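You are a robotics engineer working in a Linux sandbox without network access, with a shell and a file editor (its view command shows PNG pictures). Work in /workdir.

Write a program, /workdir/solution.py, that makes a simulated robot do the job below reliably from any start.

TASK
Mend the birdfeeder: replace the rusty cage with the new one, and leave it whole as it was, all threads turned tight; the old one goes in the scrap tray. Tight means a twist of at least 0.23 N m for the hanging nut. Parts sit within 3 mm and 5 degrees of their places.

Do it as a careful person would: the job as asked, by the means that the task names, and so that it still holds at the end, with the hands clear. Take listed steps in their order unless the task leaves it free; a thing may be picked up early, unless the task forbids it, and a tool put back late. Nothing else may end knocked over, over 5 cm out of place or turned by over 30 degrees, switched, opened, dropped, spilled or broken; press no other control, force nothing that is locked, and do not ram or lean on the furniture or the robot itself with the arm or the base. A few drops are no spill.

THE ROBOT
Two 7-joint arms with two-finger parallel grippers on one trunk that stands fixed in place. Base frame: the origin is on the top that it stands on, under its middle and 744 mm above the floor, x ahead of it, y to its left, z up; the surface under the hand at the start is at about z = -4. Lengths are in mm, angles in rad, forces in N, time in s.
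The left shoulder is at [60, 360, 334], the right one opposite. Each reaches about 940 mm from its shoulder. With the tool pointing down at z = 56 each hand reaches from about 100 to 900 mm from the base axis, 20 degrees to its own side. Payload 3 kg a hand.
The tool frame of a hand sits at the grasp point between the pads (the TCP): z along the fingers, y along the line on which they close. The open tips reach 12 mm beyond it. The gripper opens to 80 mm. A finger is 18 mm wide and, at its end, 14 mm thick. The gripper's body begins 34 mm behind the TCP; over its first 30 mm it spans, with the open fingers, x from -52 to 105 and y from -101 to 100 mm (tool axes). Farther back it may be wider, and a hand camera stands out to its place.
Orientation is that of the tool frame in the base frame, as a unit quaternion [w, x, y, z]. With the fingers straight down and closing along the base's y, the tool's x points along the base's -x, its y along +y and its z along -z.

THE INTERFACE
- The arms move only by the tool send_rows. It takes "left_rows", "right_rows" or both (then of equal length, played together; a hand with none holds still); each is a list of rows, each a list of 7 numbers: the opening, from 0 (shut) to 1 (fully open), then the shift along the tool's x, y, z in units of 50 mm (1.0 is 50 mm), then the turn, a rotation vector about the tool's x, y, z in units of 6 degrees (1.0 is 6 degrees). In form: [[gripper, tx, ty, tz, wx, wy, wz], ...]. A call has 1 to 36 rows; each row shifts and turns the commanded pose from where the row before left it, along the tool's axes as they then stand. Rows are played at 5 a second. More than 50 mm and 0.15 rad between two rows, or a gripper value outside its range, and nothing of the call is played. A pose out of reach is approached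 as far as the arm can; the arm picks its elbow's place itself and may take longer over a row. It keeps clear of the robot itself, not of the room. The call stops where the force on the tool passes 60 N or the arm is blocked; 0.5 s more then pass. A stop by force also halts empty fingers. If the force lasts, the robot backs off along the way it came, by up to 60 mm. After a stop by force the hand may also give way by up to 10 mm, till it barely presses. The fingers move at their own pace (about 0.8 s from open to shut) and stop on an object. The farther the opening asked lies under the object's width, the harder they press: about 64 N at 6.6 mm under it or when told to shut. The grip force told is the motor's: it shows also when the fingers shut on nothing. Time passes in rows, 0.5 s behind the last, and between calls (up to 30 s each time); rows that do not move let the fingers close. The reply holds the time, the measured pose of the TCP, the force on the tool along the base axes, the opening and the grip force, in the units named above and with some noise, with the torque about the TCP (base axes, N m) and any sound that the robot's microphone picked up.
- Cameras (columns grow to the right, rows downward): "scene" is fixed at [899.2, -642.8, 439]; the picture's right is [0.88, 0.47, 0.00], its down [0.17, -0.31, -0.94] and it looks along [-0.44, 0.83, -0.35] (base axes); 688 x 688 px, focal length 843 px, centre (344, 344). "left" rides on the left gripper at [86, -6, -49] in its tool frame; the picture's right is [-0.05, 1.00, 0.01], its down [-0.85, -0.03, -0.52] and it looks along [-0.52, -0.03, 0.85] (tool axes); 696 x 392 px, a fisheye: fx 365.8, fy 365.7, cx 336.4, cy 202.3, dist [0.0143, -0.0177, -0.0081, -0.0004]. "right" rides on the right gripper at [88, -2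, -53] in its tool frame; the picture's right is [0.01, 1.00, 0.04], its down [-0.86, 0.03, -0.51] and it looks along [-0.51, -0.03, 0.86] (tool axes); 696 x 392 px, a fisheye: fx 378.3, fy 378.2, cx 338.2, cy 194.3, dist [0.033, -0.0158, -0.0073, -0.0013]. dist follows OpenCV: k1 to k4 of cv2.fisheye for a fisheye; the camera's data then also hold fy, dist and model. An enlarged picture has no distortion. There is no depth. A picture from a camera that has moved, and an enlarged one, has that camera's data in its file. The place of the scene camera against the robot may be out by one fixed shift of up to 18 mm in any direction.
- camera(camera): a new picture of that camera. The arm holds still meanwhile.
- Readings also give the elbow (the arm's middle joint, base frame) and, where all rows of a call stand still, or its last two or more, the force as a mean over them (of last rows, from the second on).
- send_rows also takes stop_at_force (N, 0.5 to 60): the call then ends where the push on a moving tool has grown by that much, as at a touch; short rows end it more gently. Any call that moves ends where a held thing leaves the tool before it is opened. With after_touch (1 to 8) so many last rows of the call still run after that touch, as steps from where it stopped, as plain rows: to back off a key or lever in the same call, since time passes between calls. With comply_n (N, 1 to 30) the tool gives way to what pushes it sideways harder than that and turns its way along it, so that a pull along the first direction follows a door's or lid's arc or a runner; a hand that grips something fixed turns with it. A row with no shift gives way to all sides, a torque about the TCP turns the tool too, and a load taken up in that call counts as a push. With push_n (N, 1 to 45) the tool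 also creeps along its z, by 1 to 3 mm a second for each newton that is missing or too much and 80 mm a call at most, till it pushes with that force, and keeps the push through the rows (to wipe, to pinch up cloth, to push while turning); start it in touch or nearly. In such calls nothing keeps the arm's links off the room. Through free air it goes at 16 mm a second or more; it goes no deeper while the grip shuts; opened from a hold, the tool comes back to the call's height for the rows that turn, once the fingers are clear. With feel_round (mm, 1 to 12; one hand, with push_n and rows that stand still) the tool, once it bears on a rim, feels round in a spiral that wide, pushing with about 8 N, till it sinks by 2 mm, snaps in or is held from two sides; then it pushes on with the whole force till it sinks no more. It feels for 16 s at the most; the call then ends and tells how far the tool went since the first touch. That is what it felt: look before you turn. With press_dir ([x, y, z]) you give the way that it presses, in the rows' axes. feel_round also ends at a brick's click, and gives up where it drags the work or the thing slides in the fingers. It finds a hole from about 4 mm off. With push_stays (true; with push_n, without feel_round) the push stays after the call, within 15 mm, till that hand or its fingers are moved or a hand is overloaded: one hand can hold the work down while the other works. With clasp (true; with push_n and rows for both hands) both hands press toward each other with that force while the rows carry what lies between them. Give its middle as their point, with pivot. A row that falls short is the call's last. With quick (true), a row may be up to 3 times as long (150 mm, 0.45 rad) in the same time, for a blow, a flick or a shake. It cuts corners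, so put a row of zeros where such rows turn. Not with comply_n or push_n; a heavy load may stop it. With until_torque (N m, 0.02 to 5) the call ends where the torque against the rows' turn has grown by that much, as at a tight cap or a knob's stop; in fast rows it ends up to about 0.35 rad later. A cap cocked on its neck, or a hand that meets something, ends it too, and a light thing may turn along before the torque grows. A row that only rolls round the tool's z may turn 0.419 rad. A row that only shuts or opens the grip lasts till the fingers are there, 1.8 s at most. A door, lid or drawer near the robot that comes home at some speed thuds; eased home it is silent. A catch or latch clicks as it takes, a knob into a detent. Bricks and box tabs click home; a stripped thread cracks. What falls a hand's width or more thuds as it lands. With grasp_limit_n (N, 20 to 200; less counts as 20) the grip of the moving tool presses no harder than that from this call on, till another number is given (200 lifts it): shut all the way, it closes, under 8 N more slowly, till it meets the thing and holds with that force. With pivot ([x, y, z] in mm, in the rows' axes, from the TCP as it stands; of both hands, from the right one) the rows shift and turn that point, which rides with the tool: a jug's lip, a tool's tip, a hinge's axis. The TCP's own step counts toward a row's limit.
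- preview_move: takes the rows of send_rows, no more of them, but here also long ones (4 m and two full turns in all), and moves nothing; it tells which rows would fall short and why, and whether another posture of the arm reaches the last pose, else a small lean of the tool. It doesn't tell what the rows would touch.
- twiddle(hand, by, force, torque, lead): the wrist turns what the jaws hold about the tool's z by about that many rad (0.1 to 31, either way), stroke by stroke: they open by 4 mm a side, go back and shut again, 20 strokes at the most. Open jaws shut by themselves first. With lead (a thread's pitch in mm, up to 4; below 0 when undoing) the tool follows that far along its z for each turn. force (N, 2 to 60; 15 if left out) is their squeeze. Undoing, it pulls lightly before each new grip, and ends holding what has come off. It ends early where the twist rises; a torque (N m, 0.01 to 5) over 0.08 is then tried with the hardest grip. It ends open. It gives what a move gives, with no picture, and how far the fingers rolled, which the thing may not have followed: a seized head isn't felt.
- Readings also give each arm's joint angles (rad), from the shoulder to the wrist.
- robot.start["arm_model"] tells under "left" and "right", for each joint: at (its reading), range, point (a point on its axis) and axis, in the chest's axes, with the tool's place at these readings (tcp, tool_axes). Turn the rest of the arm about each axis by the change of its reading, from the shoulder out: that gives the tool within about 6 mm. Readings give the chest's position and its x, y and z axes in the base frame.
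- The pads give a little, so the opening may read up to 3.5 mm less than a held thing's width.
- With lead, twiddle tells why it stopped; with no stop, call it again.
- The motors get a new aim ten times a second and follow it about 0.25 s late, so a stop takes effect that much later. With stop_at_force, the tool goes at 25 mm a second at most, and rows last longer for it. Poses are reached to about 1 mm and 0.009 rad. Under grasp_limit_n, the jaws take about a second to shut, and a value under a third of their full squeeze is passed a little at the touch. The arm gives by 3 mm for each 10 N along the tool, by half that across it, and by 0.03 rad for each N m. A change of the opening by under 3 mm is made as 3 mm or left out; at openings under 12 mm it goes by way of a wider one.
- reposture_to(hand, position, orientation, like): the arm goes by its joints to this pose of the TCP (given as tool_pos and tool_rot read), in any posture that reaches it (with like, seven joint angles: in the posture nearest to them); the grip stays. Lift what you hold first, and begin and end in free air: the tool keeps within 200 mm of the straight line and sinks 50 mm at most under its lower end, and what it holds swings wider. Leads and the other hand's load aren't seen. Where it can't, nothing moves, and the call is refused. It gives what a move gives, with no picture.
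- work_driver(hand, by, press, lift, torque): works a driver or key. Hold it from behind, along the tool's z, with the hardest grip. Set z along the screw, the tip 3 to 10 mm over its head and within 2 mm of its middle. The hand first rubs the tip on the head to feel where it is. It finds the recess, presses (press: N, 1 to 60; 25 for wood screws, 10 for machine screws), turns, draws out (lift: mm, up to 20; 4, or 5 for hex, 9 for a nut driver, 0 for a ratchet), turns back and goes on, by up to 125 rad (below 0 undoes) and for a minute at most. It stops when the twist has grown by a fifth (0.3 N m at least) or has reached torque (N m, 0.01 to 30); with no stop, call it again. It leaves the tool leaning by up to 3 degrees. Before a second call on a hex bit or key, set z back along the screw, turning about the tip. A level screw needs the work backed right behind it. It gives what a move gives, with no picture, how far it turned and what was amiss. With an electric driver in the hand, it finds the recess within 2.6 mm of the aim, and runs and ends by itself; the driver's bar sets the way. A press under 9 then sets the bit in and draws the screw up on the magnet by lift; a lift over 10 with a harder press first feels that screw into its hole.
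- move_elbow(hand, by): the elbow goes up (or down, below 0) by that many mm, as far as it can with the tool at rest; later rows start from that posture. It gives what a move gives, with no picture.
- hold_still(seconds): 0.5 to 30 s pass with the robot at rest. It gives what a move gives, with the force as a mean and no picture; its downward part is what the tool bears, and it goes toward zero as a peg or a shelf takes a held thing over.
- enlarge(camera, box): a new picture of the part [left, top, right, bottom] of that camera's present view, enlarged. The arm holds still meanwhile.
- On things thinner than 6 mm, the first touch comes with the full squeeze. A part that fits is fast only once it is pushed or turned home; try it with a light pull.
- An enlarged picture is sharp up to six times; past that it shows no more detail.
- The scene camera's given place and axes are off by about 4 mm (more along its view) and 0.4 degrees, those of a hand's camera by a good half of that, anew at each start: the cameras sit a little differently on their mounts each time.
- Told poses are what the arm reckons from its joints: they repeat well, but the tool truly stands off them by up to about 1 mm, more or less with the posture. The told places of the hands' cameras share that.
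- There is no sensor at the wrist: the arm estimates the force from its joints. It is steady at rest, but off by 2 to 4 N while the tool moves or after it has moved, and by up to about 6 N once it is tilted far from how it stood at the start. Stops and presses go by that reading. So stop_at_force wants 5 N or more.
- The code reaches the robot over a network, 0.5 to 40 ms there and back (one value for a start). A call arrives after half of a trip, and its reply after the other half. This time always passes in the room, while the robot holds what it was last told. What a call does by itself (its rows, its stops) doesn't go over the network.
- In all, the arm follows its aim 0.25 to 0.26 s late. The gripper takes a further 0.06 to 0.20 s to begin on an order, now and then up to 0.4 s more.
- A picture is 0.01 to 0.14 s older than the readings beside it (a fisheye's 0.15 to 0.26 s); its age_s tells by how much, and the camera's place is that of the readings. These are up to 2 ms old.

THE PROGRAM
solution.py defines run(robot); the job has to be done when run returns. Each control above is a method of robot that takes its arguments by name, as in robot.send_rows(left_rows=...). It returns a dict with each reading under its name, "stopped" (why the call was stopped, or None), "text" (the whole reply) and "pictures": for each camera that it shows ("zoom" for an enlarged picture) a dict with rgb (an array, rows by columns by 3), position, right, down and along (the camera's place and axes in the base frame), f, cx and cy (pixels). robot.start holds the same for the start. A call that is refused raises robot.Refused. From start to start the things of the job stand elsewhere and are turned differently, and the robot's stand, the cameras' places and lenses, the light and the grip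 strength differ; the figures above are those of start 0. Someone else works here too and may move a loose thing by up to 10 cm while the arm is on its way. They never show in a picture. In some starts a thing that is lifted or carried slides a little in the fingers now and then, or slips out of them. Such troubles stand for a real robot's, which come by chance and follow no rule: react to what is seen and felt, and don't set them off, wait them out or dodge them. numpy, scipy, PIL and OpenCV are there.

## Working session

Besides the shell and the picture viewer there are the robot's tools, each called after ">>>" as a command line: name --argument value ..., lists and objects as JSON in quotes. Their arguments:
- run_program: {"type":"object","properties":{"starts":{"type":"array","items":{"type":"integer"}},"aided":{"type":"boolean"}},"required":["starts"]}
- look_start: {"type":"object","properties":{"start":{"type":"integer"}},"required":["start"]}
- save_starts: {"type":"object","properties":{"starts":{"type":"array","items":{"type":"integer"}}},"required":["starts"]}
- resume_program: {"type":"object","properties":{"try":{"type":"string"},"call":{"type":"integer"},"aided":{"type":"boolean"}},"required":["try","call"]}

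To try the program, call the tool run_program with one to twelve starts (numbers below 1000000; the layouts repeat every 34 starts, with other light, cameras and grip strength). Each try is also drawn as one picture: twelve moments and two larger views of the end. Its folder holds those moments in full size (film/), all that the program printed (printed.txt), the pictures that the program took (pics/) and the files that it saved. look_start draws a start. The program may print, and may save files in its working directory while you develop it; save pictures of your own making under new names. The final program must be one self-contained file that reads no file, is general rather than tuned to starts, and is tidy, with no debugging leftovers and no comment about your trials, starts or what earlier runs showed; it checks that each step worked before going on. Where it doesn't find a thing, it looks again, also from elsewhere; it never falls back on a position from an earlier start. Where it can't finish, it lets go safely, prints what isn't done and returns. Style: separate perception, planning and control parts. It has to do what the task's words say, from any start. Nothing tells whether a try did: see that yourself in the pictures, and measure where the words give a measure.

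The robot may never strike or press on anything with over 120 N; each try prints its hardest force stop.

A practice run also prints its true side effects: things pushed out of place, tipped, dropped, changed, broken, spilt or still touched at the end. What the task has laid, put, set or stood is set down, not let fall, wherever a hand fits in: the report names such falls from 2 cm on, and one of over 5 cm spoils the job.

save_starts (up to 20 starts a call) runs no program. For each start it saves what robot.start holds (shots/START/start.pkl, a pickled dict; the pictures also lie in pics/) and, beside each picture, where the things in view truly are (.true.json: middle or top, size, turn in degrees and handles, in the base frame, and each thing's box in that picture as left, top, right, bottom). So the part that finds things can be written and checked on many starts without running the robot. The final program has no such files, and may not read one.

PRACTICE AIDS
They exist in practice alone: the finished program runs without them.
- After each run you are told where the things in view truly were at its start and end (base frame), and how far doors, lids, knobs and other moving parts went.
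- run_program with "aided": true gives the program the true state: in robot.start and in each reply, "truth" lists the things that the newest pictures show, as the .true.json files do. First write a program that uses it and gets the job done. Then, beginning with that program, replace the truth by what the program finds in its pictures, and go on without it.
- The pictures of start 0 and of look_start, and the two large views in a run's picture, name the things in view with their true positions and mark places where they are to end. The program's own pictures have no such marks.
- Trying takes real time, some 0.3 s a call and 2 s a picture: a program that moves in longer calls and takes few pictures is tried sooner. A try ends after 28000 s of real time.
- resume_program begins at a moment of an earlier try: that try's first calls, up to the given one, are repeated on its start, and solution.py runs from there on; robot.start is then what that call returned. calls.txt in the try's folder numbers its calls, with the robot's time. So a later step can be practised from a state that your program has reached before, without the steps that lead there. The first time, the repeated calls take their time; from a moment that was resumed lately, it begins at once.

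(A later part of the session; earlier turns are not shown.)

```bash
cd /workdir && cat src/a_model.py src/b_fit.py
```

```text
"""Mends the birdfeeder: nut, hood and collar come off, the rusty cage goes to the scrap
tray, the new cage goes on, and the feeder is put together again and turned tight.

Parts of the file: geometry and models, perception, planning, control, the job.
Lengths are in mm, angles in rad, forces in N, torques in N m.
"""
from contextlib import contextmanager
from dataclasses import dataclass, replace
from itertools import islice

import cv2
import numpy as np
from scipy import ndimage
from scipy.spatial.transform import Rotation

# ======================================================================================
# Geometry and models
# ======================================================================================

UP = np.array([0.0, 0.0, 1.0])


class Trouble(Exception):
    """A step did not work."""


class Dropped(Trouble):
    """The held part has left the fingers."""


def unit(v):
    return v / np.maximum(np.linalg.norm(v, axis=-1, keepdims=True), 1e-9)


def rotation(vector):
    return Rotation.from_rotvec(vector).as_matrix()


def rotation_vector(matrix):
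    return Rotation.from_matrix(matrix).as_rotvec()


def swing(a, b):
    """The least rotation that takes direction a to direction b."""
    normal = np.cross(a, b)
    return rotation(unit(normal) * np.arctan2(np.linalg.norm(normal), a @ b))


def heading(angle):
    return np.array([np.cos(angle), np.sin(angle), 0.0])


def at_height(point, z):
    return np.array([point[0], point[1], z], float)


def apart(a, b):
    """Level distance of two points."""
    return float(np.hypot(a[0] - b[0], a[1] - b[1]))


@dataclass
class Pose:
    """Place and axes of a tool or of a part (the middle of its foot; z is its axis)."""
    p: np.ndarray
    R: np.ndarray

    def __matmul__(self, other):
        return Pose(self.p + self.R @ other.p, self.R @ other.R)

    def inverse(self):
        return Pose(-self.R.T @ self.p, self.R.T)

    def moved(self, shift):
        return Pose(self.p + shift, self.R)

    def along(self, distance):
        return self.p + distance * self.R[:, 2]

    @property
    def lean(self):
        return float(np.arccos(np.clip(self.R[2, 2], -1, 1)))

    @property
    def yaw(self):
        return float(np.arctan2(self.R[1, 0], self.R[0, 0]))

    @property
    def azimuth(self):
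        """Of a tool: the way its camera side faces, within the span that a wrist rolls through."""
        return float((np.arctan2(self.R[0, 1], -self.R[1, 1]) - 1.2) % (2 * np.pi) + 1.2)

    def place(self, points):
        return self.p + points @ self.R.T


def upright(point, yaw=0.0):
    return Pose(np.array(point, float), rotation(UP * yaw))


def tool_axes(azimuth, tilt=0.0):
    """Fingers down with the camera toward the azimuth, then swung that way by the tilt."""
    x = np.cos(tilt) * heading(azimuth) + np.sin(tilt) * UP
    z = np.sin(tilt) * heading(azimuth) - np.cos(tilt) * UP
    return np.column_stack([x, np.cross(z, x), z])


@dataclass(frozen=True, eq=False)
class Shape:
    """A round part at nominal size, as (radius, height) pairs about its axis.

    All parts of a feeder share one scale, which is measured.
    """
    name: str
    colour: str
    section: tuple       # outline of the solid's half section
    rims: tuple          # circles that show as edges
    walls: tuple = ()    # (radius, from, to): cylinders whose sides show
    ring: tuple = None   # (radius, height, wire radius) of an eye in its x-z plane
    seat: float = 0.0    # height of its foot in the whole feeder
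    waist: float = 0.0   # width where it is gripped
    hold: float = 0.0    # height of the pads' middle when it is carried
    cover: tuple = ()    # half sections of the parts round it, which may hide it

    @property
    def radius(self):
        return max(r for r, _ in self.section)

    @property
    def height(self):
        return sum(self.ring) if self.ring else max(z for _, z in self.section)

    def hull(self, scale):
        """Points on circles all round the part."""
        circles = [*self.section, *(np.add(self.section[1:], self.section[:-1]) / 2)]
        if self.ring:
            circles.append((self.ring[0], self.height))
        out = np.array([heading(angle) for angle in np.linspace(0, 2 * np.pi, 36, endpoint=False)])
        return scale * np.vstack([r * out + z * UP for r, z in circles])

    def among(self, parts):
        """This part as it shows when it is on the rod together with those."""
        return replace(self, cover=tuple(np.array(part.section) + (0, part.seat - self.seat)
                                         for part in parts if part.section != self.section))


BASE = Shape("feeder base", "green",
             section=((0, 0), (62, 0), (69.6, 21.5), (67, 21.5), (60, 5), (23.5, 5), (23.5, 11),
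                      (3, 23), (3, 169.5), (1.8, 171), (0, 171)),
             rims=((69.6, 21.5), (67, 21.5), (60, 5), (1.8, 171)), walls=((3, 125, 169),))
ROD = replace(BASE, name="rod", colour=None, rims=((1.8, 171), (3, 169.3)), walls=((3, 162, 169),), hold=166.0)
NEW_CAGE = Shape("new cage", "steel",
                 section=((25.2, 0), (27.4, 0), (27.4, 100.5), (28, 100.5), (28, 111.5), (25.2, 111.5)),
                 rims=((28, 111), (25.2, 111), (25.2, 100.5), (28, 100.5), (25.2, 9), (27.4, 9),
                       (25.2, 0), (27.4, 0)),
                 walls=((27.4, 0, 100),), seat=5.0, waist=56.0, hold=103.0)
OLD_CAGE = replace(NEW_CAGE, name="rusty cage", colour="rust")
COLLAR = Shape("collar", "green",
               section=((4.2, 0), (22, 0), (24.5, 3), (24.5, 8), (28.7, 8), (28.7, 22.3), (4.2, 22.3)),
               rims=((28.7, 22), (4.2, 22.3), (28.7, 8), (22, 0), (4.2, 0)), walls=((28.7, 8, 22),),
               seat=108.5, waist=57.2, hold=21.0)
HOOD = Shape("hood", "green",
             section=((5, 14.5), (35, 14.5), (67.6, 0), (67.6, 1.5), (13, 25), (13, 44.7), (5, 44.7)),
             rims=((67.6, 1.2), (13, 44.3), (5, 44.7), (13, 25)), walls=((13, 26, 44),),
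             seat=116.5, waist=25.8, hold=39.0)
NUT = Shape("hanging nut", "brass",
            section=((0, 0), (8, 0), (8, 4), (13, 4), (13, 15), (7.5, 15), (6.5, 17), (0, 17)),
            rims=((13, 15), (13, 4)), walls=((13.2, 4, 15),), ring=(12.6, 28.7, 2.3),
            seat=161.2, waist=25.8, hold=12.0)
FEEDER = Shape("feeder", "green",
               section=((0, 0), (62, 0), (69.6, 21.5), (67, 21.5), (60, 5), (27.4, 5), (27.4, 130),
                        (67.6, 116.5), (67.6, 118), (13, 141.5), (13, 176), (2, 178), (2, 205), (0, 205)),
               rims=((69.6, 21.5), (67, 21.5), (67.6, 117.7), (13, 141.5)), walls=((13, 142, 176),), hold=118.0)

NUT_SHOULDER = 17.0      # height of the face that the nut's eye stands on
THREAD_LENGTH = 7.0      # rise of the nut from tight to off
THREAD_PITCH = 1.0
PAD_MIDDLE = 3.0         # how far the pads' middle lies beyond the TCP
FINGER_TIP = 12.0
TRAY_HEIGHT = 30.0
TRAY_FLOOR = 4.0

# ======================================================================================
# Perception: pictures in, poses out
# ======================================================================================

def ramp(x, low, high):
    return np.clip((x - low) / (high - low), 0, 1).astype(np.float32)


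def sample(image, pixels):
    """Bilinear values of an image at pixels (..., 2); zero outside it."""
    flat = pixels.reshape(-1, 2).astype(np.float32)
    count = len(flat)
    padded = np.pad(flat, ((0, 1024 - count % 1024), (0, 0))).reshape(-1, 1024, 2)
    values = cv2.remap(image, padded, None, cv2.INTER_LINEAR)
    return values.reshape(-1, *image.shape[2:])[:count].reshape(pixels.shape[:-1] + image.shape[2:])


class Lens:
    """A camera's place and optics."""

    def __init__(self, data, pose=None):
        self.data = data
        self.pose = pose or Pose(np.array(data["position"], float),
                                 np.column_stack([data["right"], data["down"], data["along"]]))
        self.size = np.array(data["rgb"].shape[1::-1])

    def project(self, points):
        local = (points - self.pose.p) @ self.pose.R
        if self.data.get("model") == "fisheye":
            off_axis = np.maximum(np.hypot(local[..., 0], local[..., 1]), 1e-9)
            angle = np.minimum(np.arctan2(off_axis, local[..., 2]), 1.3)
            gain = angle * np.polyval([*self.data["dist"][::-1], 1], angle ** 2) / off_axis
        else:
            gain = 1 / np.maximum(local[..., 2], 1.0)
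        focal = [self.data["f"], self.data.get("fy", self.data["f"])]
        return local[..., :2] * gain[..., None] * focal + [self.data["cx"] - 0.5, self.data["cy"] - 0.5]

    def shows(self, pixels, border=3):
        return np.all((pixels >= border) & (pixels < self.size - 1 - border), axis=-1)

    def pixels_per_mm(self, point):
        return self.data["f"] / np.linalg.norm(point - self.pose.p)


class View(Lens):
    """A picture with its edge and colour maps. `hand` is (tool pose, opening) for a hand camera."""

    def __init__(self, data, shift=0.0, hand=None):
        super().__init__(data)
        self.pose = self.pose.moved(shift)
        self.hand = hand
        rgb = cv2.GaussianBlur(data["rgb"].astype(np.float32), (0, 0), 0.8 if "dist" in data else 1.3)
        self.tone = np.log(rgb + 25)
        self.rgb = rgb
        self._maps = {}

    def hidden_by_fingers(self, points):
        if self.hand is None:
            return np.zeros(points.shape[:-1], bool)
        tool, opening = self.hand
        eye = (self.pose.p - tool.p) @ tool.R
        way = (points - self.pose.p) @ tool.R + 1e-9
        hidden = False
        for side in (-1, 1):
            box = np.array([[-10, side * (opening / 2 + 0.5), -45], [10, side * (opening / 2 + 28), 13]])
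            a, b = (box[0] - eye) / way, (box[1] - eye) / way
            enter, leave = np.minimum(a, b).max(-1), np.maximum(a, b).min(-1)
            hidden = hidden | ((enter < leave) & (enter < 1) & (leave > 0))
        return hidden

    def edges(self, level):
        """Edges as doubled-angle vectors of length up to one, at 1 / 2**level of the size."""
        if "edges" not in self._maps:
            gx = cv2.Sobel(self.tone, cv2.CV_32F, 1, 0) / 8
            gy = cv2.Sobel(self.tone, cv2.CV_32F, 0, 1) / 8
            field = np.dstack([(gx * gx - gy * gy).sum(2), 2 * (gx * gy).sum(2)])
            power = np.linalg.norm(field, axis=2)
            floor = 6 * np.median(power) + 0.008 ** 2
            self._maps["edges"] = field / (cv2.dilate(power, np.ones((5, 5))) + floor)[..., None]
        if level not in self._maps:
            field = self._maps["edges"]
            for _ in range(level):
                field = 2 * cv2.pyrDown(field)
            field = cv2.GaussianBlur(field, (0, 0), 0.9)
            length = np.linalg.norm(field, axis=2, keepdims=True) + 1e-6
            self._maps[level] = field * np.tanh(1.3 * length) / length
        return self._maps[level]

    def colour(self, name):
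        """How much each pixel looks like that material, from 0 to 1."""
        if name not in self._maps:
            red, green, blue = np.moveaxis(self.tone, 2, 0)
            warm, yellow = red - green, green - blue
            if name == "green":
                value = ramp(-warm, 0.08, 0.2)
            elif name == "brass":
                value = ramp(yellow, 0.55, 0.85) * ramp(warm, -0.1, 0.0)
            elif name == "red":
                value = ramp(warm - yellow, 0.2, 0.35) * ramp(warm, 0.3, 0.42)
            elif name == "rust":
                value = ramp(warm, 0.2, 0.35) * ramp(yellow, 0.1, 0.25)
            else:
                grey = self.tone.mean(2)
                detail = np.abs(grey - cv2.GaussianBlur(grey, (0, 0), 2))
                value = ramp(cv2.GaussianBlur(detail, (0, 0), 3), 0.015, 0.04)
                value *= ramp(warm, -0.25, -0.15) * ramp(-warm, -0.4, -0.3)
            self._maps[name] = value
        return self._maps[name]


def unhidden(shape, points, eye):
    """Which points on a part are not covered by the part itself, seen from the eye."""
    steps = np.cumsum(np.linspace(0.6, 2.0, 180))
    rays = points[:, None] + steps[:, None] * unit(eye - points)[:, None]
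    solid = np.zeros((5 * 215, 5 * 75), np.uint8)
    for section in (shape.section, *shape.cover):
        cv2.fillPoly(solid, [np.int32(np.array(section) * 5)], 1)
    solid = cv2.erode(solid, np.ones((3, 3)))
    covered = sample(solid, 5 * np.dstack([np.hypot(rays[..., 0], rays[..., 1]), rays[..., 2]])) > 0
    if shape.ring:
        radius, height, wire = shape.ring
        gap = np.hypot(np.hypot(rays[..., 0], rays[..., 2] - height) - radius, rays[..., 1])
        covered |= gap < wire - 0.2
    return ~covered.any(1)


def edge_points(shape, eye):
    """Points and tangents of a part's edges as seen from the eye, all in its own nominal frame."""
    points, tangents = [], []
    for radius, height in shape.rims:
        angle = np.linspace(0, 2 * np.pi, int(9 * np.sqrt(radius)) + 8, endpoint=False)
        out = np.column_stack([np.cos(angle), np.sin(angle), 0 * angle])
        points.append(radius * out + height * UP)
        tangents.append(np.cross(UP, out))
    for radius, low, high in shape.walls:
        if np.hypot(*eye[:2]) > 1.5 * radius:
            heights = np.linspace(low, high, int(2 * np.sqrt(high - low)) + 3)[1:-1, None]
            for side in (-1, 1):
                angle = np.arctan2(eye[1], eye[0]) + side * np.arccos(radius / np.hypot(*eye[:2]))
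                points.append(radius * heading(angle) + heights * UP)
                tangents.append(np.tile(UP, (len(heights), 1)))
    if shape.ring:
        radius, height, wire = shape.ring
        angle = np.linspace(-1.0, np.pi + 1.0, 30)
        out = np.column_stack([np.cos(angle), 0 * angle, np.sin(angle)])
        middle, tangent = radius * out + height * UP, np.cross([0, 1, 0], out)
        for side in (-1, 1):
            points.append(middle + side * wire * unit(np.cross(tangent, eye - middle)))
            tangents.append(tangent)
    return np.vstack(points), np.vstack(tangents)


def outline(shape, pose, scale, view):
    """Those edge points and tangents that a view shows."""
    eye = (view.pose.p - pose.p) @ pose.R / scale
    points, tangents = edge_points(shape, eye)
    world = pose.place(scale * points)
    keep = unhidden(shape, points, eye) & view.shows(view.project(world)) & ~view.hidden_by_fingers(world)
    return points[keep], tangents[keep]


def skin(shape, count=60, inset=0.9):
    """Points spread evenly over a part, a little inside its outline."""
    corners = np.array(shape.section, float)
    bands = np.linalg.norm(np.diff(corners, axis=0), axis=1) * (corners[1:, 0] + corners[:-1, 0])
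    area = np.cumsum([0, *bands])
    radius, height = (np.interp(np.linspace(0, area[-1], count), area, column) for column in corners.T)
    angle = 2.4 * np.arange(count)
    return np.column_stack([inset * radius * np.cos(angle), inset * radius * np.sin(angle), height])


def varied(shape, pose, scale, changes):
    """Places and axes after changes (..., 6): a shift, and a turn about the grip point."""
    axes = rotation(changes[..., 3:6]) @ pose.R
    return pose.along(scale * shape.hold) + changes[..., :3] - scale * shape.hold * axes[..., 2], axes


def match(view, shape, lines, places, axes, scale, blur):
    """How well each of many poses of a part matches a view's edges and colours."""
    points, tangents = lines
    if len(points) < 12:
        return np.zeros(len(places))
    turned = np.swapaxes(axes, -1, -2)
    world = places[:, None] + scale * points @ turned
    pixels = view.project(world)
    tx, ty = np.moveaxis(unit(view.project(world + 0.3 * tangents @ turned) - pixels), -1, 0)
    level = int(np.clip(np.round(np.log2(blur * view.pixels_per_mm(world.mean((0, 1))))), 0, 5))
    field = sample(view.edges(level), pixels / 2 ** level)
    score = (field[..., 0] * (ty * ty - tx * tx) - field[..., 1] * 2 * tx * ty).mean(1)
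    if shape.colour:
        inside = view.project(places[:, None] + scale * skin(shape) @ turned)
        score = score + 0.4 * sample(view.colour(shape.colour), inside).mean(1)
    return score


def search(views, shape, pose, scale, spread):
    """The best matching pose near a guess, by a swarm that narrows step by step.

    `spread` is a matrix (6, n) whose columns are the likely changes: a shift and a turn.
    """
    random = np.random.default_rng(0)
    swarm = random.normal(size=(1500, spread.shape[1]))
    swarm[:300] *= 0.3
    reach, best = np.abs(spread[:3]).max(), pose
    for width in (0.35, 0.22, 0.14, 0.08, 0.05, 0.03):
        changes = swarm @ spread.T
        places, axes = varied(shape, pose, scale, changes)
        scores = sum(match(view, shape, outline(shape, best, scale, view), places, axes, scale,
                           max(0.6 * width * reach, 0.15)) for view in views)
        order = np.argsort(-scores)[:40]
        best = Pose(places[order[0]], axes[order[0]])
        jitter = random.normal(size=(12, *swarm[order].shape)) * np.linspace(0, width, 12)[:, None, None]
        swarm = (swarm[order] + jitter).reshape(-1, spread.shape[1])
    return best


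def nearest_edges(view, pixels, normals, reach):
    """Distance along each normal to the likeliest edge within reach, and that edge's weight."""
    offsets = np.arange(-np.ceil(reach) - 2, np.ceil(reach) + 3)
    line = pixels[:, None] + offsets[:, None] * normals[:, None]
    across = normals[:, None, ::-1] * [1, -1]
    profile = sum(sample(view.tone, np.clip(line + k * across, 0, view.size - 1)) for k in (-1.5, 0, 1.5)) / 3
    slope = np.linalg.norm(profile[:, 2:] - profile[:, :-2], axis=2) / 2
    before, here, after = slope[:, :-2], slope[:, 1:-1], slope[:, 2:]
    strength = here ** 2 / (here ** 2 + 0.012 ** 2) * ((here >= before) & (here > after))
    pick = np.argmax(strength * here ** 0.25 * np.exp(-(offsets[2:-2] / reach) ** 2), axis=1)
    before, here, after, strength = (a[np.arange(len(pick)), pick] for a in (before, here, after, strength))
    return offsets[2:-2][pick] + np.clip((after - before) / (4 * here - 2 * before - 2 * after + 1e-9), -1, 1), strength


@dataclass
class Fit:
    pose: Pose
    scale: float
    quality: float       # how well edges and colour match: near 0 for chance, about 1 at best


def refine(views, shape, pose, scale, spread, scale_spread=0.0):
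    """Least-squares fit of a part's edges to the views, from a close guess: pose and scale."""
    spread = np.block([[spread, np.zeros((6, 1))], [np.zeros(spread.shape[1]), scale_spread]])
    state = np.zeros(spread.shape[1])
    probes = np.vstack([0 * state, 0.01 * np.eye(len(state))])
    for reach in (1.2, 0.8, 0.6, 0.4, 0.4):
        changes = (state + probes) @ spread.T
        places, axes = varied(shape, pose, scale, changes)
        scales = scale + changes[:, 6]
        normal_matrix, pull = np.eye(len(state)), -state
        for view in views:
            points, tangents = outline(shape, Pose(places[0], axes[0]), scales[0], view)
            if len(points) < 12:
                continue
            world = places[:, None] + scales[:, None, None] * points @ np.swapaxes(axes, 1, 2)
            pixels = view.project(world)
            normals = unit(view.project(world[0] + 0.3 * tangents @ axes[0].T) - pixels[0])[:, ::-1] * [1, -1]
            width = reach * max(view.pixels_per_mm(world[0].mean(0)), 3.0)
            miss, strength = nearest_edges(view, pixels[0], normals, 1.5 * width)
            weight = strength / (1 + (2 * miss / width) ** 2) / width ** 2
            slopes = ((pixels[1:] - pixels[0]) * normals).sum(2) / 0.01
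            normal_matrix = normal_matrix + (slopes * weight) @ slopes.T
            pull = pull + (slopes * weight) @ miss
        state = state + np.linalg.solve(normal_matrix, pull)
    change = spread @ state
    return Pose(*varied(shape, pose, scale, change)), scale + change[6]


def fit_part(views, shape, guess, scale, spread, scale_spread=0.0):
    """The pose of a part near a guess."""
    pose, scale = refine(views, shape, search(views, shape, guess, scale, spread), scale, spread, scale_spread)
    scores = [match(view, shape, outline(shape, pose, scale, view), pose.p[None], pose.R, scale, 0.25)[0]
              for view in views]
    return Fit(pose, scale, float(sum(scores) / max(np.count_nonzero(scores), 1)))


def likely(level=0.0, height=0.0, lean=0.0, yaw=0.0):
    """The spread of a part's pose along and about the base's axes."""
    return np.diag([level, level, height, lean, lean, yaw])


def likely_in_grip(tool, slide, swivel):
    """The spread of a held part's pose: it slides on the pads and swivels between them."""
    return np.kron(np.eye(2), tool.R) @ np.diag([slide, 1.0, slide, 0.02, swivel, 0.02])
```

```bash
cd /workdir && cat src/c_scene.py src/d_plan.py
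```

```text
CELL = 4.0
GRID = np.dstack(np.meshgrid(np.arange(120, 860, CELL), np.arange(-560, 660, CELL), [0.0], indexing="ij"))


def from_above(view, image, height):
    """An image of a view, laid out on the grid of a level plane."""
    return sample(image.astype(np.float32), view.project(GRID + height * UP))


def grid_distance(point):
    return np.hypot(GRID[..., 0] - point[0], GRID[..., 1] - point[1])


def disc(radius):
    return cv2.getStructuringElement(cv2.MORPH_ELLIPSE, (2 * int(round(radius / CELL)) + 1,) * 2)


def sweep(views, shape, rest, scale, region, count=3):
    """The best matching places on the grid for a part that rests like `rest`, with their scores."""
    cells = GRID[region] + rest.p
    body = scale * skin(shape, 24) @ rest.R.T
    tint = sum(sample(view.colour(shape.colour), view.project(cells[:, None] + body)).mean(1) for view in views)
    cells = cells[np.argsort(-tint)[:min(int((tint > 0.3).sum()), 6000)]]
    scores = np.zeros(len(cells))
    tiles = (cells[:, :2] // 70) @ [1000, 1]
    for tile in np.unique(tiles):
        places = cells[tiles == tile]
        for view in views:
            lines = outline(shape, Pose(places.mean(0), rest.R), scale, view)
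            scores[tiles == tile] += match(view, shape, lines, places, rest.R, scale, 2.0)
    best = []
    while len(best) < count and scores.max(initial=0) > 0:
        best.append((scores.max(), Pose(cells[scores.argmax()], rest.R)))
        scores[np.linalg.norm(cells - cells[scores.argmax()], axis=1) < 25] = 0
    return best


def find_feeder(views, shape):
    """The best fit of the feeder when neither its size nor the board's height is known."""
    fits = []
    for _, pose in sweep(views, shape, upright([0, 0, 0]), 1.0, np.ones(GRID.shape[:2], bool), 1):
        for scale in np.linspace(0.88, 1.12, 7):
            fits.append(fit_part(views, shape, pose, scale, likely(6, 8), scale_spread=0.02))
    return max(fits, key=lambda fit: fit.quality, default=None)


def find_part(views, shape, rests, scale, region):
    """The best fit of a part that rests in one of the given ways somewhere in a region."""
    guesses = [guess for rest in rests for guess in sweep(views, shape, rest, scale, region)]
    guesses = sorted(guesses, key=lambda guess: -guess[0])[:4]
    fits = [fit_part(views, shape, pose, scale, likely(4, 3, yaw=0.4)) for _, pose in guesses]
    return max(fits, key=lambda fit: fit.quality, default=None)


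def calibrate(sightings):
    """A hand camera's offset (tool axes), a factor for the scale, and the places of the marks.

    `sightings` holds, for each of several hand poses, the view and where it put each mark.
    """
    count = len(sightings[0][1])
    rows, sums = [], []
    for view, marks in sightings:
        for index, mark in enumerate(marks):
            ray = mark - view.pose.p
            trust = np.eye(3) - 0.7 * np.outer(unit(ray), unit(ray))
            rows.append(trust @ np.column_stack([-view.hand[0].R, -ray, np.kron(np.eye(count)[index], np.eye(3))]))
            sums.append(trust @ view.pose.p)
    rows, sums = np.vstack(rows), np.hstack(sums)
    weights = np.ones(len(sums))
    for _ in range(8):
        solution = np.linalg.lstsq(rows * weights[:, None], sums * weights, rcond=None)[0]
        misses = np.linalg.norm((rows @ solution - sums).reshape(-1, 3), axis=1)
        weights = np.repeat(1 / np.hypot(1, misses / 0.7), 3)
    return solution[:3], solution[3], solution[4:].reshape(-1, 3), float(np.median(misses))


def find_tray(views, floor):
    """The corners of the scrap tray's rim, or None."""
    red, seen = 0, 0
    for view in views:
        mask = np.uint8(from_above(view, view.colour("red"), floor + TRAY_HEIGHT) > 0.5)
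        shown = from_above(view, np.ones(view.size[::-1]), floor + TRAY_HEIGHT) > 0.99
        red, seen = red + mask * shown, seen + shown
    mask = cv2.morphologyEx(np.uint8((red >= seen) & (red > 0)), cv2.MORPH_CLOSE, disc(12))
    blobs = cv2.findContours(mask, cv2.RETR_EXTERNAL, cv2.CHAIN_APPROX_NONE)[0]
    for blob in sorted(blobs, key=cv2.contourArea, reverse=True):
        box = cv2.minAreaRect(GRID[blob[:, 0, 1], blob[:, 0, 0], :2].astype(np.float32))
        if 85 < min(box[1]) < 170 and 130 < max(box[1]) < 230:
            return np.column_stack([cv2.boxPoints(box), np.full(4, floor + TRAY_HEIGHT)])
    return None


def bare_board(views, floor, feeder):
    """The cells that show the smooth, plain board which the feeder stands on."""
    near = (grid_distance(feeder) > 95) & (grid_distance(feeder) < 170)
    bare = np.zeros(near.shape, bool)
    for view in views:
        tone = cv2.GaussianBlur(view.tone, (0, 0), 0.9)
        slope = np.hypot(cv2.Sobel(tone, cv2.CV_32F, 1, 0), cv2.Sobel(tone, cv2.CV_32F, 0, 1)).max(2) / 8
        slope = from_above(view, cv2.dilate(slope, np.ones((3, 3))), floor)
        hue = from_above(view, -np.diff(tone, axis=2), floor)
        plain = (slope > 0) & (slope < 0.016) & (hue.sum(2) > 0.1)
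        if (plain & near).sum() > 100:
            plain &= np.abs(hue - np.median(hue[plain & near], axis=0)).max(2) < 0.075
            bare |= ndimage.binary_opening(plain, disc(8))
    labels = ndimage.label(ndimage.binary_opening(bare, disc(14)))[0]
    beside = [label for label in np.unique(labels[near]) if label and (labels == label).sum() > 1000]
    return ndimage.binary_closing(np.isin(labels, beside), disc(12))

# ======================================================================================
# Planning: grips, viewpoints, ways and parking places
# ======================================================================================

# The rod stands out of a part by more than the fingers' length, so the hand leans aside.
GRIP_TILT = np.pi / 4
GRIP_AZIMUTHS = {"right": np.radians([125, 105, 145, 85, 165]), "left": np.radians([220, 200, 240, 180, 260])}
STROKE_SPAN = np.radians([160, 340])      # the right wrist turns the nut between these azimuths
STRANGE_HEIGHT = 300.0                    # allowed for anything on the board that is not part of the job
MARGIN = 12.0


def box_points(low, high, spacing=14.0):
    axes = [np.linspace(a, b, int(np.ceil((b - a) / spacing)) + 1) for a, b in zip(low, high)]
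    return np.stack(np.meshgrid(*axes), -1).reshape(-1, 3)


HAND = np.vstack([box_points((-9, -54, -6), (9, 54, FINGER_TIP)),
                  box_points((-12, -68, -22), (12, 68, -22)),
                  box_points((-24, -102, -34), (24, 102, -34)),
                  box_points((-32, -102, -100), (-32, 102, -45)),
                  box_points((-54, -40, -100), (-54, 40, -58)),
                  box_points((-48, -45, -290), (-48, 45, -100)),
                  box_points((40, -50, -34), (108, 50, -34))])
WRIST = -207.0      # where the wrist's joints lie along the tool's z


def arm_points(shoulder, tool):
    """Points under the hand and the forearm."""
    wrist = tool.along(WRIST)
    forearm = box_points((0, -60, 0), (250, 60, 0), 25)
    forearm[:, 2] = 0.3 * np.maximum(forearm[:, 0] - 130, 0) - 75
    return np.vstack([tool.place(HAND), upright(wrist, np.arctan2(*(shoulder - wrist)[1::-1])).place(forearm)])


def between(start, goal, fractions):
    """Tool poses on the way from one to another; the wrist rolls the way that it can."""
    roll = UP * (goal.azimuth - start.azimuth)
    rest = rotation_vector(start.R.T @ rotation(-roll) @ goal.R)
    return [Pose(start.p + t * (goal.p - start.p), rotation(t * roll) @ start.R @ rotation(t * rest))
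            for t in fractions]


def within_reach(shoulder, tool):
    return 300 < np.linalg.norm(tool.along(WRIST) - shoulder) < 770


class Ground:
    """The board: where it is bare, and how high things stand on it, with a margin round them."""

    def __init__(self, floor, bare, heights):
        self.floor, self.bare, self.heights = floor, bare, heights.astype(np.float32)

    @classmethod
    def surveyed(cls, floor, bare, known):
        """Takes whatever covers the board, other than the known things' points, to be tall."""
        board = np.zeros(bare.shape, np.uint8)
        corners = cv2.boxPoints(cv2.minAreaRect(np.argwhere(bare)[:, ::-1].astype(np.int32)))
        cv2.fillConvexPoly(board, np.int32(corners), 1)
        explained = ndimage.binary_dilation(cls(floor, bare, 0 * board).plus(known).heights > 0, disc(20))
        strange = ndimage.binary_opening((board > 0) & ~bare & ~ndimage.binary_fill_holes(explained), disc(36))
        behind = np.logical_or.accumulate(ndimage.binary_dilation(strange, disc(16))[::-1])[::-1]
        return cls(floor, bare, STRANGE_HEIGHT * (behind & ~bare & ~explained))

    def plus(self, points):
        heights = np.zeros(self.heights.shape, np.float32)
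        cells = np.clip(np.round((points - GRID[0, 0])[:, :2] / CELL).astype(int), 0, np.array(heights.shape) - 1)
        np.maximum.at(heights, tuple(cells.T), np.maximum(points[:, 2] - self.floor, 5))
        return Ground(self.floor, self.bare, np.maximum(self.heights, cv2.dilate(heights, disc(MARGIN))))

    def headroom(self, points):
        return points[..., 2] - self.floor - sample(self.heights, (points - GRID[0, 0])[..., 1::-1] / CELL)

    def cruise_height(self, start, goal, points):
        """The TCP's height at which these points, in tool axes, pass over everything on the way."""
        return 20 - min(self.headroom(Pose(at_height(pose.p, 0), pose.R).place(points)).min()
                        for pose in between(start, goal, np.linspace(0, 1, 16)))

    def room(self, radius):
        """For each cell, how far a part of that radius could be shifted from it and still stand well."""
        return np.minimum(CELL * ndimage.distance_transform_edt(self.heights == 0) - radius,
                          CELL * ndimage.distance_transform_edt(self.bare) - min(radius + 8, 50))


def grip_pose(shape, pose, scale, axes):
    return Pose(pose.along(scale * shape.hold) - PAD_MIDDLE * axes[:, 2], axes)


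def stroke_azimuth(nut, wanted):
    """The azimuth nearest to the wanted one at which the pads lie flat on the nut's eye."""
    return (nut.yaw - wanted + np.pi / 2) % np.pi + wanted - np.pi / 2


def grip_choices(shape, pose=None):
    """(side, tool axes) with which an upright part can be held, the handiest first."""
    if shape.ring:
        azimuths = [np.pi, 1.25 * np.pi, 1.5 * np.pi] if pose is None else [stroke_azimuth(pose, np.radians(235))]
        return [("right", tool_axes(azimuth)) for azimuth in azimuths]
    return [(side, tool_axes(azimuth, GRIP_TILT)) for side in GRIP_AZIMUTHS for azimuth in GRIP_AZIMUTHS[side]]


def choose_grip(ground, shoulders, shape, pose, scale):
    """The side and tool axes that take a loose part with the most room for the hand."""
    def cost(choice):
        side, axes = choice
        tool = grip_pose(shape, pose, scale, axes)
        crowding = np.sum(ground.headroom(arm_points(shoulders[side], tool)) < 2)
        return (1e6 * (not within_reach(shoulders[side], tool)) + 30 * crowding
                + apart(shoulders[side], pose.p) + 60 * abs(tool.azimuth - GRIP_AZIMUTHS[side][0]))
    return min(grip_choices(shape, pose), key=cost)


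@dataclass
class Spot:
    point: np.ndarray
    side: str
    axes: np.ndarray


def parking_spots(ground, shoulders, shape, scale, feeder):
    """Places where a part can be set down and taken up again, the best first, well apart."""
    room = ground.room(scale * shape.radius)
    cost = grid_distance(feeder) - 6 * np.minimum(room, 30) + 2 * np.maximum(feeder[0] - 120 - GRID[..., 0], 0)
    cost[room < 0] = np.inf
    while np.isfinite(cost.min()):
        point = GRID[np.unravel_index(cost.argmin(), cost.shape)] + ground.floor * UP
        cost[grid_distance(point) < 12] = np.inf
        for side, axes in grip_choices(shape):
            tool = grip_pose(shape, upright(point), scale, axes)
            if (side == ("left" if point[1] > feeder[1] else "right") and within_reach(shoulders[side], tool)
                    and ground.headroom(arm_points(shoulders[side], tool)).min() > 0):
                yield Spot(point, side, axes)
                cost[grid_distance(point) < 50] = np.inf
                break


def plan_parking(ground, shoulders, shapes, scale, feeder):
    """A spot for the first of the parts that leaves room for the others, or None."""
    for spot in islice(parking_spots(ground, shoulders, shapes[0], scale, feeder), 10):
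        filled = ground.plus(spot.point + shapes[0].hull(scale))
        if len(shapes) == 1 or plan_parking(filled, shoulders, shapes[1:], scale, feeder):
            return spot
    return None


def placing_pose(axes, hold, point):
    """The tool pose nearest to these axes that stands the held part upright on the point."""
    axes = swing((axes @ hold.R)[:, 2], UP) @ axes
    return Pose(point - axes @ hold.p, axes)


def peek_pose(tool, mount, shoulder, target, distance):
    """A pose level with the tool's from which its camera sees the target past a held part."""
    eye = (tool @ mount).p
    eyes = [at_height(target, eye[2]) - distance * heading(tool.azimuth + turn) for turn in (-0.95, 0.95)]
    return tool.moved(min(eyes, key=lambda point: apart(point, shoulder)) - eye)
```

```bash
cd /workdir && cat src/e_control.py; cat dev/harness.py dev/mk.sh
```

```text
# ======================================================================================
# Control: one arm with its gripper and camera
# ======================================================================================

SAG = 0.13      # mm per N by which a pushing tool drifts away from its shoulder


class Link:
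    """Passes calls to the robot and keeps the newest readings."""

    def __init__(self, robot):
        self.robot, self.readings = robot, dict(robot.start)

    def call(self, name, **arguments):
        try:
            reply = getattr(self.robot, name)(**arguments)
        except self.robot.Refused as refusal:
            raise Trouble(f"the robot refused {name}: {refusal}") from refusal
        self.readings.update(reply)
        return reply


class Arm:
    def __init__(self, link, side):
        self.link, self.side = link, side
        start = link.robot.start
        self.shoulder = np.add(start["chest position"], start["arm_model"][side]["point"][0])
        self.optics = start["pictures"][side]
        self.mount = self.tool.inverse() @ Lens(self.optics).pose
        self.camera_offset = np.zeros(3)
        self.opening = 1.0
        self.held = None      # the part in the fingers
        self.hold = None      # its pose in tool axes

    def read(self, name):
        return np.array(self.link.readings[f"{self.side}_{name}"], float)

    @property
    def tool(self):
        return Pose(self.read("tool_pos"), Rotation.from_quat(np.roll(self.read("tool_rot"), -1)).as_matrix())

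    @property
    def width(self):
        return float(self.read("grip_width"))

    def row(self, shift=(0, 0, 0), turn=(0, 0, 0)):
        return [float(v) for v in (self.opening, *np.divide(shift, 50), *np.degrees(turn) / 6)]

    def rows_to(self, goal, step):
        start = self.tool
        path = between(start, goal, np.linspace(0, 1, 9))
        turn = 8 * max(np.linalg.norm(rotation_vector(a.R.T @ b.R)) for a, b in zip(path, path[1:]))
        count = int(max(np.linalg.norm(goal.p - start.p) / step, turn / 0.14)) + 1
        path = between(start, goal, np.linspace(0, 1, count + 1))
        steps = [a.inverse() @ b for a, b in zip(path, path[1:])]
        return [self.row(step.p, rotation_vector(step.R)) for step in steps]

    def roll_rows(self, angle, step=0.4):
        count = int(abs(angle) / step) + 1
        return [self.row(turn=UP * angle / count)] * count

    def play(self, rows, **options):
        """Plays rows; returns why they were stopped, or None."""
        for first in range(0, len(rows), 36):
            reply = self.link.call("send_rows", **{f"{self.side}_rows": rows[first:first + 36]}, **options)
            if self.held and self.width < 3:
                raise Dropped(f"the {self.held.name} has left the fingers")
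            if reply["stopped"]:
                return reply["stopped"]
        return None

    def move(self, goal, step=40.0):
        """A straight move through free air."""
        stopped = self.play(self.rows_to(goal, step))
        if stopped and self.held:
            self.play([self.row()] * 4)
        if stopped or np.linalg.norm(self.tool.p - goal.p) > 5:
            raise Trouble(f"the {self.side} hand did not get to {goal.p.round()}: {stopped or 'it fell short'}")

    def feel_to(self, goal, step=5.0, force=10.0):
        """A slow move that ends at a touch; tells whether there was one."""
        stopped = self.play(self.rows_to(goal, step), stop_at_force=force)
        if stopped and self.held:
            self.play([self.row()] * 2)
        return bool(stopped)

    def rise_to(self, height, step=40.0):
        if height > self.tool.p[2] + 2:
            self.move(Pose(at_height(self.tool.p, height), self.tool.R), step)

    def jaws(self, opening):
        if opening != self.opening:
            self.opening, self.held = opening, None
            self.play([self.row()] * 2)

    @contextmanager
    def pressing(self, force):
        """Bears down on what is gripped without dragging it sideways, and eases off afterwards."""
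        shift = -SAG * force * unit(at_height(self.tool.p - self.shoulder, 0)) @ self.tool.R
        count = 1 + int(force / 20)
        self.play([self.row(shift / count)] * count + [self.row()] * count, push_n=force)
        yield
        self.play([self.row(-shift / count)] * count + [self.row()] * (count + 3), push_n=1)

    def view(self, reply):
        return View(next(iter(reply["pictures"].values())), self.tool.R @ self.camera_offset, (self.tool, self.width))

    def picture(self):
        self.play([self.row()])
        return self.view(self.link.call("camera", camera=self.side))

    def close_up(self, points, margin):
        """An enlarged picture of the points and a margin (mm) round them."""
        self.play([self.row()])
        lens = Lens(self.optics, self.tool @ self.mount.moved(self.camera_offset))
        pixels = np.clip(lens.project(points), 0, lens.size)
        low, high = pixels.min(0), pixels.max(0)
        half = np.clip((high - low).max() / 2 + margin * lens.pixels_per_mm(points.mean(0)), 58, lens.size.min() / 2)
        corner = np.clip((low + high) / 2 - half, 0, lens.size - 2 * half).astype(int)
        box = [int(v) for v in (*corner, *(corner + int(2 * half)))]
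        return self.view(self.link.call("enlarge", camera=self.side, box=box))

# ---- development harness (logging only) ----
import pickle, traceback, builtins, time as _time
np.set_printoptions(precision=1, suppress=True, linewidth=200)
_S = dict(n=0, t=0.0, T={}, fits=0)
def log(*a):
    with open('log.txt', 'a') as f: builtins.print(f"[{_S['n']} {_S['t']:.0f}]", *a, file=f)
def _dump(x):
    with open('notes.pkl', 'ab') as f: pickle.dump(x, f)
_NAMES = {'feeder': 'feeder base', 'rod': 'feeder base', 'collar': 'green collar', 'hood': 'green hood'}
_call = Link.call
def _c(self, name, **kw):
    _S['n'] += 1
    r = _call(self, name, **kw); _S['t'] = self.readings['time']
    if r.get('pictures'):
        t = r.get('truth') or []; t = t['things'] if isinstance(t, dict) else t
        for x in t:
            o = _S['T'].get(x['name'])
            if o and 'centre' in x and apart(o['centre'], x['centre']) > 4: log('   truth', x['name'], o['centre'], '->', x['centre'], 'tilt', x['tilt'])
            _S['T'][x['name']] = x
        for p in r['pictures'].values(): p['call'] = _S['n']; p['T'] = dict(_S['T'])
    else:
        side = 'left' if 'left_rows' in kw else 'right'; R = self.readings
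        opts = {k: v for k, v in kw.items() if 'rows' not in k}
        with open('moves.txt', 'a') as f:
            builtins.print(_S['n'], _S['t'], side, len(kw.get(side + '_rows', [])), opts, *[list(np.round(R[f'{side}_{k}'], 2).tolist()) for k in ('tool_pos', 'wrist_force', 'wrist_torque')], R[side + '_grip_width'], R[side + '_grip_force'], r['stopped'], file=f)
        extra = [l for l in r['text'].split('\n') if l and not l.startswith(('left', 'right', 'chest', 'time', 'done', 'played')) and 'as much as was asked' not in l]
        if extra: log('   text', extra)
    return r
Link.call = _c
_fit = fit_part
def fit_part(views, shape, guess, scale, spread, scale_spread=0.0):
    F = _fit(views, shape, guess, scale, spread, scale_spread); _S['fits'] += 1
    t = views[-1].data.get('T', {}).get(_NAMES.get(shape.name, shape.name)); e = ''
    if t:
        c = F.pose.along(F.scale * (BASE.height if shape.name == 'feeder' else shape.height) / 2)
        e = f"err {c - t['centre']} tilt {t['tilt']}" + (f" yaw {(np.degrees(F.pose.yaw) - t['yaw'] + 90) % 180 - 90:.0f} by {views[-1].data['T']['feeder base']['yaw']}" if shape.ring else '')
    log(f"   fit{_S['fits']} {shape.name} v{len(views)} {F.pose.p} lean {np.degrees(F.pose.lean):.1f} q {F.quality:.2f} {e}")
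    _dump(dict(i=_S['fits'], shape=dict(shape.__dict__), guess=(guess.p, guess.R), pose=(F.pose.p, F.pose.R), scale=F.scale, q=F.quality, spread=spread,
               views=[dict(data={k: x for k, x in v.data.items() if k != 'rgb'}, eye=v.pose.p, hand=(v.hand[0].p, v.hand[0].R, v.hand[1])) for v in views]))
    return F
def _wrap(owner, name):
    f = getattr(owner, name) if owner else globals()[name]
    def g(*a, **k):
        if owner: log('>', name, *[x.name for x in a if isinstance(x, Shape)])
        try: r = f(*a, **k)
        except Trouble as e:
            log('!', name, repr(e)); raise
        if isinstance(r, (float, np.floating)): log('<', name, round(float(r), 2))
        elif isinstance(r, Spot): log('<', name, r.point, r.side)
        elif name == 'calibrate': log('<', name, r[0], round(r[1], 4), r[2].ravel(), round(r[3], 2), _S['T'].get('feeder base'))
        return r
    if owner: setattr(owner, name, g)
    else: globals()[name] = g
for _n in ('survey', 'calibrate_cameras'): _wrap(Workbench, _n)
for _n, _f in list(vars(Job).items()):
    if callable(_f) and not _n.startswith('_') and _n not in ('release_eye',): _wrap(Job, _n)
for _n in ('calibrate', 'plan_parking'): _wrap(None, _n)
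_run = run
def run(robot):
    try: _run(robot)
    except Exception:
        log(traceback.format_exc()); builtins.print('FAILED', traceback.format_exc()[-200:])
    log('END cpu', round(_time.process_time()))
cd /workdir; python3 - "$@" <<'P'
import glob,sys
parts=[open(f).read().strip('\n') for f in sorted(glob.glob('src/[a-z]_*.py'))+sys.argv[1:]]
open('solution.py','w').write('\n\n\n'.join(parts)+'\n')
P
python3 -c "import solution" && wc -l solution.py
```

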